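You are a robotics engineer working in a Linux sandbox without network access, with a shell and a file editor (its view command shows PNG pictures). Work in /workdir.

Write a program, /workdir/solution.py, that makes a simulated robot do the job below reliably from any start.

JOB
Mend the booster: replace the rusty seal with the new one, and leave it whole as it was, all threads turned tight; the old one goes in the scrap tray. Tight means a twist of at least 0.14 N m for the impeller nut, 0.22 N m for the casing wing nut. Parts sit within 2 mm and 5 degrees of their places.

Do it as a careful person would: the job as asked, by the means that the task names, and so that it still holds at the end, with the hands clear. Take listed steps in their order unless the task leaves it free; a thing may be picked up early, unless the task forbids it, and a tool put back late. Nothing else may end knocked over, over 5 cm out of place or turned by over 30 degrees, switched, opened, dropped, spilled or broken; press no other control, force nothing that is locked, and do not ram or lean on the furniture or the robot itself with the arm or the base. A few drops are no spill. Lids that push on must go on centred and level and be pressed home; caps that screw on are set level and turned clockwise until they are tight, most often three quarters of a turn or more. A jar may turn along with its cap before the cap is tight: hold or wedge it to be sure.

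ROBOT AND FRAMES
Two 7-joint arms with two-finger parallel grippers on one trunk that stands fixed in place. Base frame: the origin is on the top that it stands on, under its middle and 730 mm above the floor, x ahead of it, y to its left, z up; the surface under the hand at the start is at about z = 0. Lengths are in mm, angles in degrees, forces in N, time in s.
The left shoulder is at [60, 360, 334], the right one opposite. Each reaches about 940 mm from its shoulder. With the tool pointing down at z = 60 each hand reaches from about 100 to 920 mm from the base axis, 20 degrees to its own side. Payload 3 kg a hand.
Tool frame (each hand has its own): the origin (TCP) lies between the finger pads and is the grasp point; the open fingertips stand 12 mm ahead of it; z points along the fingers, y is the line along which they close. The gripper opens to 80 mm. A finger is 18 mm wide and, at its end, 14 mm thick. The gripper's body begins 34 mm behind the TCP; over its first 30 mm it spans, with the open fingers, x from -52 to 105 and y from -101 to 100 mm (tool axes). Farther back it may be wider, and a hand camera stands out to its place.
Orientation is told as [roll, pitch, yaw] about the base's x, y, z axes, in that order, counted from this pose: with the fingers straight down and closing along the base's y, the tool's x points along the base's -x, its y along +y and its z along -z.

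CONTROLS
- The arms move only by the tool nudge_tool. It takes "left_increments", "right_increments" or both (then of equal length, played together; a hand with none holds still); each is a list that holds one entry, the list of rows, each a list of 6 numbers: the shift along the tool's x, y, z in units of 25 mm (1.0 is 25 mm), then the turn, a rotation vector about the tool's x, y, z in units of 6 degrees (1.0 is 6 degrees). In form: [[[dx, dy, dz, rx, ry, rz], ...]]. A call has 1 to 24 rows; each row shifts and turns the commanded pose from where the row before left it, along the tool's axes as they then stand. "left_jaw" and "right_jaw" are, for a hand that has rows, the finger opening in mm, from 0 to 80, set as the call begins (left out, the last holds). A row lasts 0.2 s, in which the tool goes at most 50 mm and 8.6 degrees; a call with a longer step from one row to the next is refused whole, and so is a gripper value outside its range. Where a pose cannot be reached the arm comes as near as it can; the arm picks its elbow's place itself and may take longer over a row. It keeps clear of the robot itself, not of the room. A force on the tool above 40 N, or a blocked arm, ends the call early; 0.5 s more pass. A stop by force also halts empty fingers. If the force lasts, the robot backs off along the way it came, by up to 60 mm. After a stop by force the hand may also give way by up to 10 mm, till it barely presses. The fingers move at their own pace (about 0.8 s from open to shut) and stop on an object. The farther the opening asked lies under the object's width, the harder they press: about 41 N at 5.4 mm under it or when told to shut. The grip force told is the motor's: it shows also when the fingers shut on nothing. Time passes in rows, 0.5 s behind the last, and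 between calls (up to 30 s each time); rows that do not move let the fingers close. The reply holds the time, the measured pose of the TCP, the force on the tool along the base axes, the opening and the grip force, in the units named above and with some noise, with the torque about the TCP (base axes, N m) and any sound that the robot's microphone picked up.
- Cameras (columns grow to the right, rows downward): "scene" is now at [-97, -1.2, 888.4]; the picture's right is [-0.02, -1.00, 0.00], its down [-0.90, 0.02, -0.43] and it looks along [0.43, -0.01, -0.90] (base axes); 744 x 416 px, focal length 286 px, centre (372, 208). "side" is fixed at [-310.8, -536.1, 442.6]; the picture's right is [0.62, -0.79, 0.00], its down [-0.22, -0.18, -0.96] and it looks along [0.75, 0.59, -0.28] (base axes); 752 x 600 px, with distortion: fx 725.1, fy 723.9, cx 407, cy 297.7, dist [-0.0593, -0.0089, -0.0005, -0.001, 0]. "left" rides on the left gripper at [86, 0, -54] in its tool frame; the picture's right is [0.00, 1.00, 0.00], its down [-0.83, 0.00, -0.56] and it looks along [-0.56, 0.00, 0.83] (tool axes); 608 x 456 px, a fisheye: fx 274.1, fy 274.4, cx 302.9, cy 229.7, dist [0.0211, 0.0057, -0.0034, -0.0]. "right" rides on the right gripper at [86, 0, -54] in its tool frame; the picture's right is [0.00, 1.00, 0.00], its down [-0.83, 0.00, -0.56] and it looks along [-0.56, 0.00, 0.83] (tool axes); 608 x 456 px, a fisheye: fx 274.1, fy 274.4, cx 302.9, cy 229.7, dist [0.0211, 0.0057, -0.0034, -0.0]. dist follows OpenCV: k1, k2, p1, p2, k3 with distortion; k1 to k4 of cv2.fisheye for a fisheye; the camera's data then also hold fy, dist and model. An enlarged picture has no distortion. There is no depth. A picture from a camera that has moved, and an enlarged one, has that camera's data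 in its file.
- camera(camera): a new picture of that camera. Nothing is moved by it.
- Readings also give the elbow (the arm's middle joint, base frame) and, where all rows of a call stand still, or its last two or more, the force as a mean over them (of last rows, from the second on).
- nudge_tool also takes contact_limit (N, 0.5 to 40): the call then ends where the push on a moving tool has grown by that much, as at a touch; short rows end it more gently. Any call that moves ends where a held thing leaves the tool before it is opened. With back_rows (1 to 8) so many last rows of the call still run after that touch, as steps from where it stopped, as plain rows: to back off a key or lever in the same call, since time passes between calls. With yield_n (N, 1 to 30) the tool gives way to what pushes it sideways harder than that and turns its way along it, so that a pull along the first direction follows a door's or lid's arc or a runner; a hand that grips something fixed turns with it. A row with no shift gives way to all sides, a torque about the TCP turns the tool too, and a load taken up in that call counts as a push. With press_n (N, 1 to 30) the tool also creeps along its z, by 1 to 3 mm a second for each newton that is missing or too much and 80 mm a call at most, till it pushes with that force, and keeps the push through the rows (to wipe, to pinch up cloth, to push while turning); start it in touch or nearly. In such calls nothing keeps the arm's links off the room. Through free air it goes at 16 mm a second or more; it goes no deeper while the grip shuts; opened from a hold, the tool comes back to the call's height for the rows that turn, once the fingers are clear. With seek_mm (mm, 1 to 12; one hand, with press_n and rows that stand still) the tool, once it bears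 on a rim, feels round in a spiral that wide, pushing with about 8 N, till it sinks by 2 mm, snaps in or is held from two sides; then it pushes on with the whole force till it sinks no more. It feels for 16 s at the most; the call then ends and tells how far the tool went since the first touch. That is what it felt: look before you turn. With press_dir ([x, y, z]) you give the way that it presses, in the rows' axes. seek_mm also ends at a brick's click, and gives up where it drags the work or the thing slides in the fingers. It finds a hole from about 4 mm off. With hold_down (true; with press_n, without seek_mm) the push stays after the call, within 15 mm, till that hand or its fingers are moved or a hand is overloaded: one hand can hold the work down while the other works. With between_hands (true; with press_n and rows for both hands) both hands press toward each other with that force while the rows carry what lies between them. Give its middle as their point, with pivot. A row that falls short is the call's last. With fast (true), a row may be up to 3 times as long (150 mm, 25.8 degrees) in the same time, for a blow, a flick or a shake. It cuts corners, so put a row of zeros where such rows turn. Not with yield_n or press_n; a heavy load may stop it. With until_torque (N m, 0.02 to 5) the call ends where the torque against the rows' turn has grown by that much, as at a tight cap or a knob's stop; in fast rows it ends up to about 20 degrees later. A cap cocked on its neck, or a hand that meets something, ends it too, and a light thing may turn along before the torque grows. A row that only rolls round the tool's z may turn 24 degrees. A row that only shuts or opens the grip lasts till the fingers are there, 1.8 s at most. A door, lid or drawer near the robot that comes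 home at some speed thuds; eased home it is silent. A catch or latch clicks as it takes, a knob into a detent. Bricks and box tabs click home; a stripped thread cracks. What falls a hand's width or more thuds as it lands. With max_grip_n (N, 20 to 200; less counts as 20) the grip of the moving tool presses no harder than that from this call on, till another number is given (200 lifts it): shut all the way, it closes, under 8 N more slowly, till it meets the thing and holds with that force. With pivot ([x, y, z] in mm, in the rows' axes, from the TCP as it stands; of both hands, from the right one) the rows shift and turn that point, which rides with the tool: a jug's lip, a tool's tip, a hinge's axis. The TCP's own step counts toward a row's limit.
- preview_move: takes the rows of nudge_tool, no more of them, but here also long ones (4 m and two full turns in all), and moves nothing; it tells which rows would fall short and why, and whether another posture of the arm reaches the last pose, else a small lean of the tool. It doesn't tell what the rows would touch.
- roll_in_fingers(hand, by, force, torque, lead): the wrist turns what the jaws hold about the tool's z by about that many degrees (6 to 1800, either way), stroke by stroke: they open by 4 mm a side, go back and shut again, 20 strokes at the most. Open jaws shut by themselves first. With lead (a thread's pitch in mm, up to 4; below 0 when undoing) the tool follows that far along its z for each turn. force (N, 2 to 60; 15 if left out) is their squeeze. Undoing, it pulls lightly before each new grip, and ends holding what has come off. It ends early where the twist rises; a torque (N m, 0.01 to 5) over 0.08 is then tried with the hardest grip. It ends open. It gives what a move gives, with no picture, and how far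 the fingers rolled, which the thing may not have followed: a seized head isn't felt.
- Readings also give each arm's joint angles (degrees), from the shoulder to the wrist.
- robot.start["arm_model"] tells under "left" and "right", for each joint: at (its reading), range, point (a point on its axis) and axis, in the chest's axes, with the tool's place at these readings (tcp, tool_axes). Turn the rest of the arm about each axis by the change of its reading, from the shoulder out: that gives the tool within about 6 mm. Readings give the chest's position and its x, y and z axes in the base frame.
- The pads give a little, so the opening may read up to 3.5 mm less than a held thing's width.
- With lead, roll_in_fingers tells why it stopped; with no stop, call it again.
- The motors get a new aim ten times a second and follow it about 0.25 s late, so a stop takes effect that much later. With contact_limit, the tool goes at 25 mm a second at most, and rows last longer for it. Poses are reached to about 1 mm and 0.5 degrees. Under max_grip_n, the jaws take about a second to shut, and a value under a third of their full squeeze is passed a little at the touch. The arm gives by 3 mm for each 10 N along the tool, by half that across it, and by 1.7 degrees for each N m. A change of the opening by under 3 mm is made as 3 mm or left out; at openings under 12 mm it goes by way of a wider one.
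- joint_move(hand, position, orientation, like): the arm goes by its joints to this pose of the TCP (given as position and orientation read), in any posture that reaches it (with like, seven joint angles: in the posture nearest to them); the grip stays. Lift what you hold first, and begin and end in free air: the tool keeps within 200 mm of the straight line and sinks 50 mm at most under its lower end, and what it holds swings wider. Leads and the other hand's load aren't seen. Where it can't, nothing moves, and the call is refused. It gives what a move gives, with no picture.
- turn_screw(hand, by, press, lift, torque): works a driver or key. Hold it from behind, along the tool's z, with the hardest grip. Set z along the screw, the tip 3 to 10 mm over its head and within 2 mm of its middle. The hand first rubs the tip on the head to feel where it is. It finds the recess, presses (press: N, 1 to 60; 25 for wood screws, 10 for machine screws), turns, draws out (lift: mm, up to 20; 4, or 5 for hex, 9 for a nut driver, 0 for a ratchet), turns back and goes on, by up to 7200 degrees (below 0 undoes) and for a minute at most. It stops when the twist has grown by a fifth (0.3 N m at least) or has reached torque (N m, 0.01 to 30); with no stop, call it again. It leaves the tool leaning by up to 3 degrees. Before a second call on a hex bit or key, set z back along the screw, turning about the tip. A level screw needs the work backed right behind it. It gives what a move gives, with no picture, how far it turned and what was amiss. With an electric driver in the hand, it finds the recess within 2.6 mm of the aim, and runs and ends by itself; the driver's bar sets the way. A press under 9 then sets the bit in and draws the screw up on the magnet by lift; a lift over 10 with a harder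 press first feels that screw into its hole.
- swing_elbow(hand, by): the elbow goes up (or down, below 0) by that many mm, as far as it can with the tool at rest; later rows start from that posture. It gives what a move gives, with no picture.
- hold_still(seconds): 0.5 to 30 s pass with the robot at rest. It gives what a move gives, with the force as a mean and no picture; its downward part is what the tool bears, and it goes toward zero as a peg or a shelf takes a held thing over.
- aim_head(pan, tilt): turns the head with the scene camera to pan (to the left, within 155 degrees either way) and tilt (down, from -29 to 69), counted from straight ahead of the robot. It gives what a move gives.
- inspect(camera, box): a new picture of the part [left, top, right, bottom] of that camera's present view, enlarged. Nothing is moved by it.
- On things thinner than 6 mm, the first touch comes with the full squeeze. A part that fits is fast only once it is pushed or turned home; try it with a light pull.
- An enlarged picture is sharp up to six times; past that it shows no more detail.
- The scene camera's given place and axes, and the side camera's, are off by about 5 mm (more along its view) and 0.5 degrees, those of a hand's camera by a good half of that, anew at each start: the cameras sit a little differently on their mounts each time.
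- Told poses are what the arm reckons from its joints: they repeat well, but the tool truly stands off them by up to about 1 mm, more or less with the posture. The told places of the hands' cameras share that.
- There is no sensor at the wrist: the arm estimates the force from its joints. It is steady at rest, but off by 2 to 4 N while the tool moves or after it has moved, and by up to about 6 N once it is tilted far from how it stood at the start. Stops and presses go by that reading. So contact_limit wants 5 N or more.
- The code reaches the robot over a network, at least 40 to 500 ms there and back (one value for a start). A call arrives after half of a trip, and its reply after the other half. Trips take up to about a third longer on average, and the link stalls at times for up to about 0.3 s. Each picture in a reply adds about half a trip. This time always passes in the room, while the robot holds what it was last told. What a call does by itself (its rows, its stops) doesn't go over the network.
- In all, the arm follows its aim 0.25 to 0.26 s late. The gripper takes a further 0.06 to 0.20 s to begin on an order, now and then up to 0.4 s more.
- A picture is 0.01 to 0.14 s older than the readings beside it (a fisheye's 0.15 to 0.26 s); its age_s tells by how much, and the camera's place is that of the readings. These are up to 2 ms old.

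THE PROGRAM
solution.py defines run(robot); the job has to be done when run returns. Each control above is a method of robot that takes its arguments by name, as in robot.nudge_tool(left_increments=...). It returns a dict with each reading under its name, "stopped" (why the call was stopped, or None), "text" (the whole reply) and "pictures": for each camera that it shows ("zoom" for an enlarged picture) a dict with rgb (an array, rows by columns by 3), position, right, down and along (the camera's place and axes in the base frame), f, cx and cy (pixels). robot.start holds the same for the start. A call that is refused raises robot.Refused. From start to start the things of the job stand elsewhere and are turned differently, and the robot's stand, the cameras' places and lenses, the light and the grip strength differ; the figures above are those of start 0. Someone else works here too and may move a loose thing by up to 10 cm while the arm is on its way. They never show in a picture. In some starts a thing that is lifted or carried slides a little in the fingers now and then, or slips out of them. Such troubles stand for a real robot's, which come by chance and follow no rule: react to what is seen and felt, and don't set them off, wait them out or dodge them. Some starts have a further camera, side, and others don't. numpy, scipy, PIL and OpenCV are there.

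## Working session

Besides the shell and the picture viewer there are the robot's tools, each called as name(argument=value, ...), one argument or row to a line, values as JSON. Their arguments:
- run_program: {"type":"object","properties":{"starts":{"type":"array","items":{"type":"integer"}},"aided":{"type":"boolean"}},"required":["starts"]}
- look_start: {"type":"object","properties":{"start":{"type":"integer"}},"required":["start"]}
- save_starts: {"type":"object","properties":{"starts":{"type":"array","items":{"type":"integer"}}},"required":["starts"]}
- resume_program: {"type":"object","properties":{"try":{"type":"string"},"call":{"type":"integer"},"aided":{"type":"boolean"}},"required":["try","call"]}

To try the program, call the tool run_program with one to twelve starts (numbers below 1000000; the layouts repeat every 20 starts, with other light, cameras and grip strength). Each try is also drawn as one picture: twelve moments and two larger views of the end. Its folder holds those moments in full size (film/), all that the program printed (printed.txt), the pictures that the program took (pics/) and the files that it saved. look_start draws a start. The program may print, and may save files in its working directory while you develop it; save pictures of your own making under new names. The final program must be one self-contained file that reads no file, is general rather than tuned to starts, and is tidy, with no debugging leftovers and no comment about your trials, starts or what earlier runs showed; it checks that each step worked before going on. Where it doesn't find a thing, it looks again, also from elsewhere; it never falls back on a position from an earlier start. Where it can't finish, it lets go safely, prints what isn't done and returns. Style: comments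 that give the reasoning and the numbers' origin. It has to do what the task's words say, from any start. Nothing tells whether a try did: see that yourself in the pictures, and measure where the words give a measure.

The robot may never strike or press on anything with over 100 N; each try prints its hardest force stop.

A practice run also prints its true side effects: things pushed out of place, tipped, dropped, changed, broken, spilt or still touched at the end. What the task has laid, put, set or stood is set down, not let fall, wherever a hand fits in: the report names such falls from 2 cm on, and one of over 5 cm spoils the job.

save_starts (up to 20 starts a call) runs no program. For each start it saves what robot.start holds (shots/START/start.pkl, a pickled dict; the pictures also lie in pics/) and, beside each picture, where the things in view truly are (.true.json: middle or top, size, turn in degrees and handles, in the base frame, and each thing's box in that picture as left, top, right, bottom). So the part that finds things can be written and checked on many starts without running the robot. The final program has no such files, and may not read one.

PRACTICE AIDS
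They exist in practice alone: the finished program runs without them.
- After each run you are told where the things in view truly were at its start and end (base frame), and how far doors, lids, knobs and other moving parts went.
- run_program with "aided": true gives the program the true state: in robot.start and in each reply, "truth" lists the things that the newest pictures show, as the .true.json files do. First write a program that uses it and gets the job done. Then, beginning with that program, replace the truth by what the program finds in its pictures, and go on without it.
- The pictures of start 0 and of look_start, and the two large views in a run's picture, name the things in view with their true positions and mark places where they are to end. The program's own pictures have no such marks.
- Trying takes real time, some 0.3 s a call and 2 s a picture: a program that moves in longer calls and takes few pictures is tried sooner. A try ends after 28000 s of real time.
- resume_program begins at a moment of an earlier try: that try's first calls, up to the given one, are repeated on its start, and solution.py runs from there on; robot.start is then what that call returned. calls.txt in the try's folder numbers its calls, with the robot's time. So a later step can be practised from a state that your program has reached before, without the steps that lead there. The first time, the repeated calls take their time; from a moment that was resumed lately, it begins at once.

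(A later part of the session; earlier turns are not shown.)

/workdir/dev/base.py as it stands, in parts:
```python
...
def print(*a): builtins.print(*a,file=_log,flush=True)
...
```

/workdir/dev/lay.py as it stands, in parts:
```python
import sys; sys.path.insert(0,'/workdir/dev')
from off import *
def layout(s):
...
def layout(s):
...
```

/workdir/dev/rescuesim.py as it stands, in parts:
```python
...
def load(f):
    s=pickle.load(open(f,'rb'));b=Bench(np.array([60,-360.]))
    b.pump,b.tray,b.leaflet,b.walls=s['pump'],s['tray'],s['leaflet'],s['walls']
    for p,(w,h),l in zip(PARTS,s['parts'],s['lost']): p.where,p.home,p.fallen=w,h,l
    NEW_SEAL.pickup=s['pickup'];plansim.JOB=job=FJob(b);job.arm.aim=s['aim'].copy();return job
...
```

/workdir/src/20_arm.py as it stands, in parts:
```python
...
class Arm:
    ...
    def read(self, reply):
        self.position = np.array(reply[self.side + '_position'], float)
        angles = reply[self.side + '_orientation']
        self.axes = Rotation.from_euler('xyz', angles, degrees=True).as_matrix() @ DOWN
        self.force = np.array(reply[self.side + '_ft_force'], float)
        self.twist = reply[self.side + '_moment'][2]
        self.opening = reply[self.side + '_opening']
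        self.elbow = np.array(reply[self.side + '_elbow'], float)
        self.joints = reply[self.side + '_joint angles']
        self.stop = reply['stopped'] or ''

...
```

```bash
cd /workdir; cat > /tmp/inner.py <<'EOF'
import sys,glob,json,os,numpy as np,cv2
sys.path.insert(0,'/workdir/dev')
from lay import *
cols=[]
for s in range(555,565):
    pump=layout(s%20).pump
    fs=sorted([f for f in glob.glob(f'/workdir/runs/098_start{s}/pics/*.json') if not os.path.basename(f).startswith('000')],key=lambda f:int(os.path.basename(f).split('_')[0]))
    sel=[]
    for f in fs:
        p=np.array(json.load(open(f))['position'])
        if abs(p[0]-pump[0])<8 and abs(p[1]-(pump[1]-86))<9 and 205<p[2]<228: sel.append((f,p[2]))
    z=np.array([q[1] for q in sel]); hexz=z[-1]
    low=[q[0] for q in sel if abs(q[1]-(hexz-3.3))<1.1]
    pick=low[-3:]+[sel[-1][0]]
    ims=[cv2.resize(cv2.imread(f[:-5]+'.png'),(150,150),interpolation=cv2.INTER_AREA) for f in pick]
    col=np.vstack(ims); cv2.putText(col,str(s),(3,14),0,0.5,(0,255,255),1); cols.append(col)
    print(s,[os.path.basename(f)[:3] for f in pick])
cv2.imwrite('/tmp/inner.png',np.hstack(cols))
EOF
python3 /tmp/inner.py
```

```text
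555 ['461', '497', '531', '681']
556 ['400', '435', '471', '628']
557 ['424', '462', '497', '648']
558 ['490', '523', '556', '733']
559 ['348', '420', '455', '704']
560 ['461', '498', '530', '680']
561 ['434', '472', '502', '657']
562 ['425', '459', '555', '717']
563 ['417', '454', '487', '634']
564 ['488', '524', '556', '713']
```

View /tmp/inner.png

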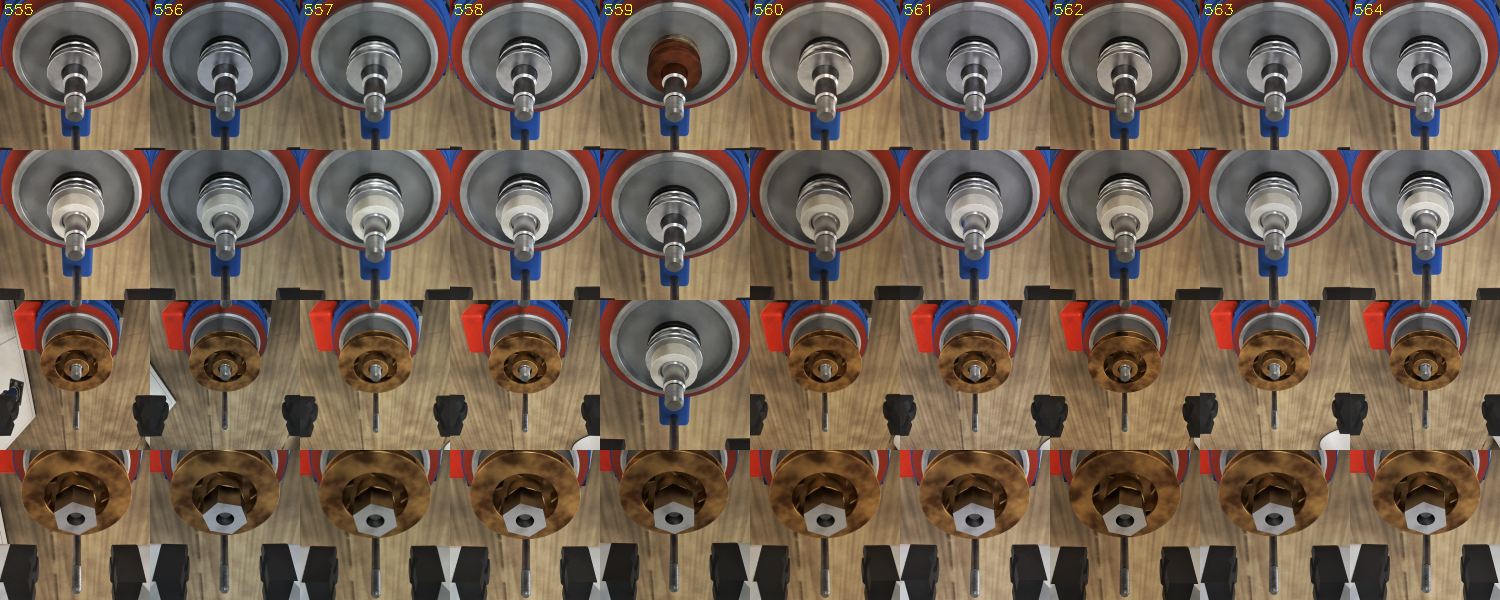

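```bash
cd /workdir && cmp solution.py runs/098_start564/solution.py && echo same_as_tested; python3 dev/lint.py; python3 -m pyflakes solution.py 2>/dev/null; grep -n -i -E "open\(|pickle|truth|imwrite|sleep|debug|todo|trial" solution.py; grep -n "print(" solution.py; grep -l -E "slid|slipped" runs/09[678]_start*/printed.txt | wc -l; grep -l -E "slipped" runs/09[678]_start*/printed.txt | wc -l; grep -L "is mended" runs/09[678]_start*/printed.txt | wc -l
```

```text
same_as_tested
1932:                print(f'Trying again: {mishap}.')
1956:            print(f'Not set aside: {trouble}.')
1969:            print(f'Stopped: {trouble}.')
1973:            print(f'Not done: {undone}.' if steps else 'The booster is mended.')
10
5
0
```

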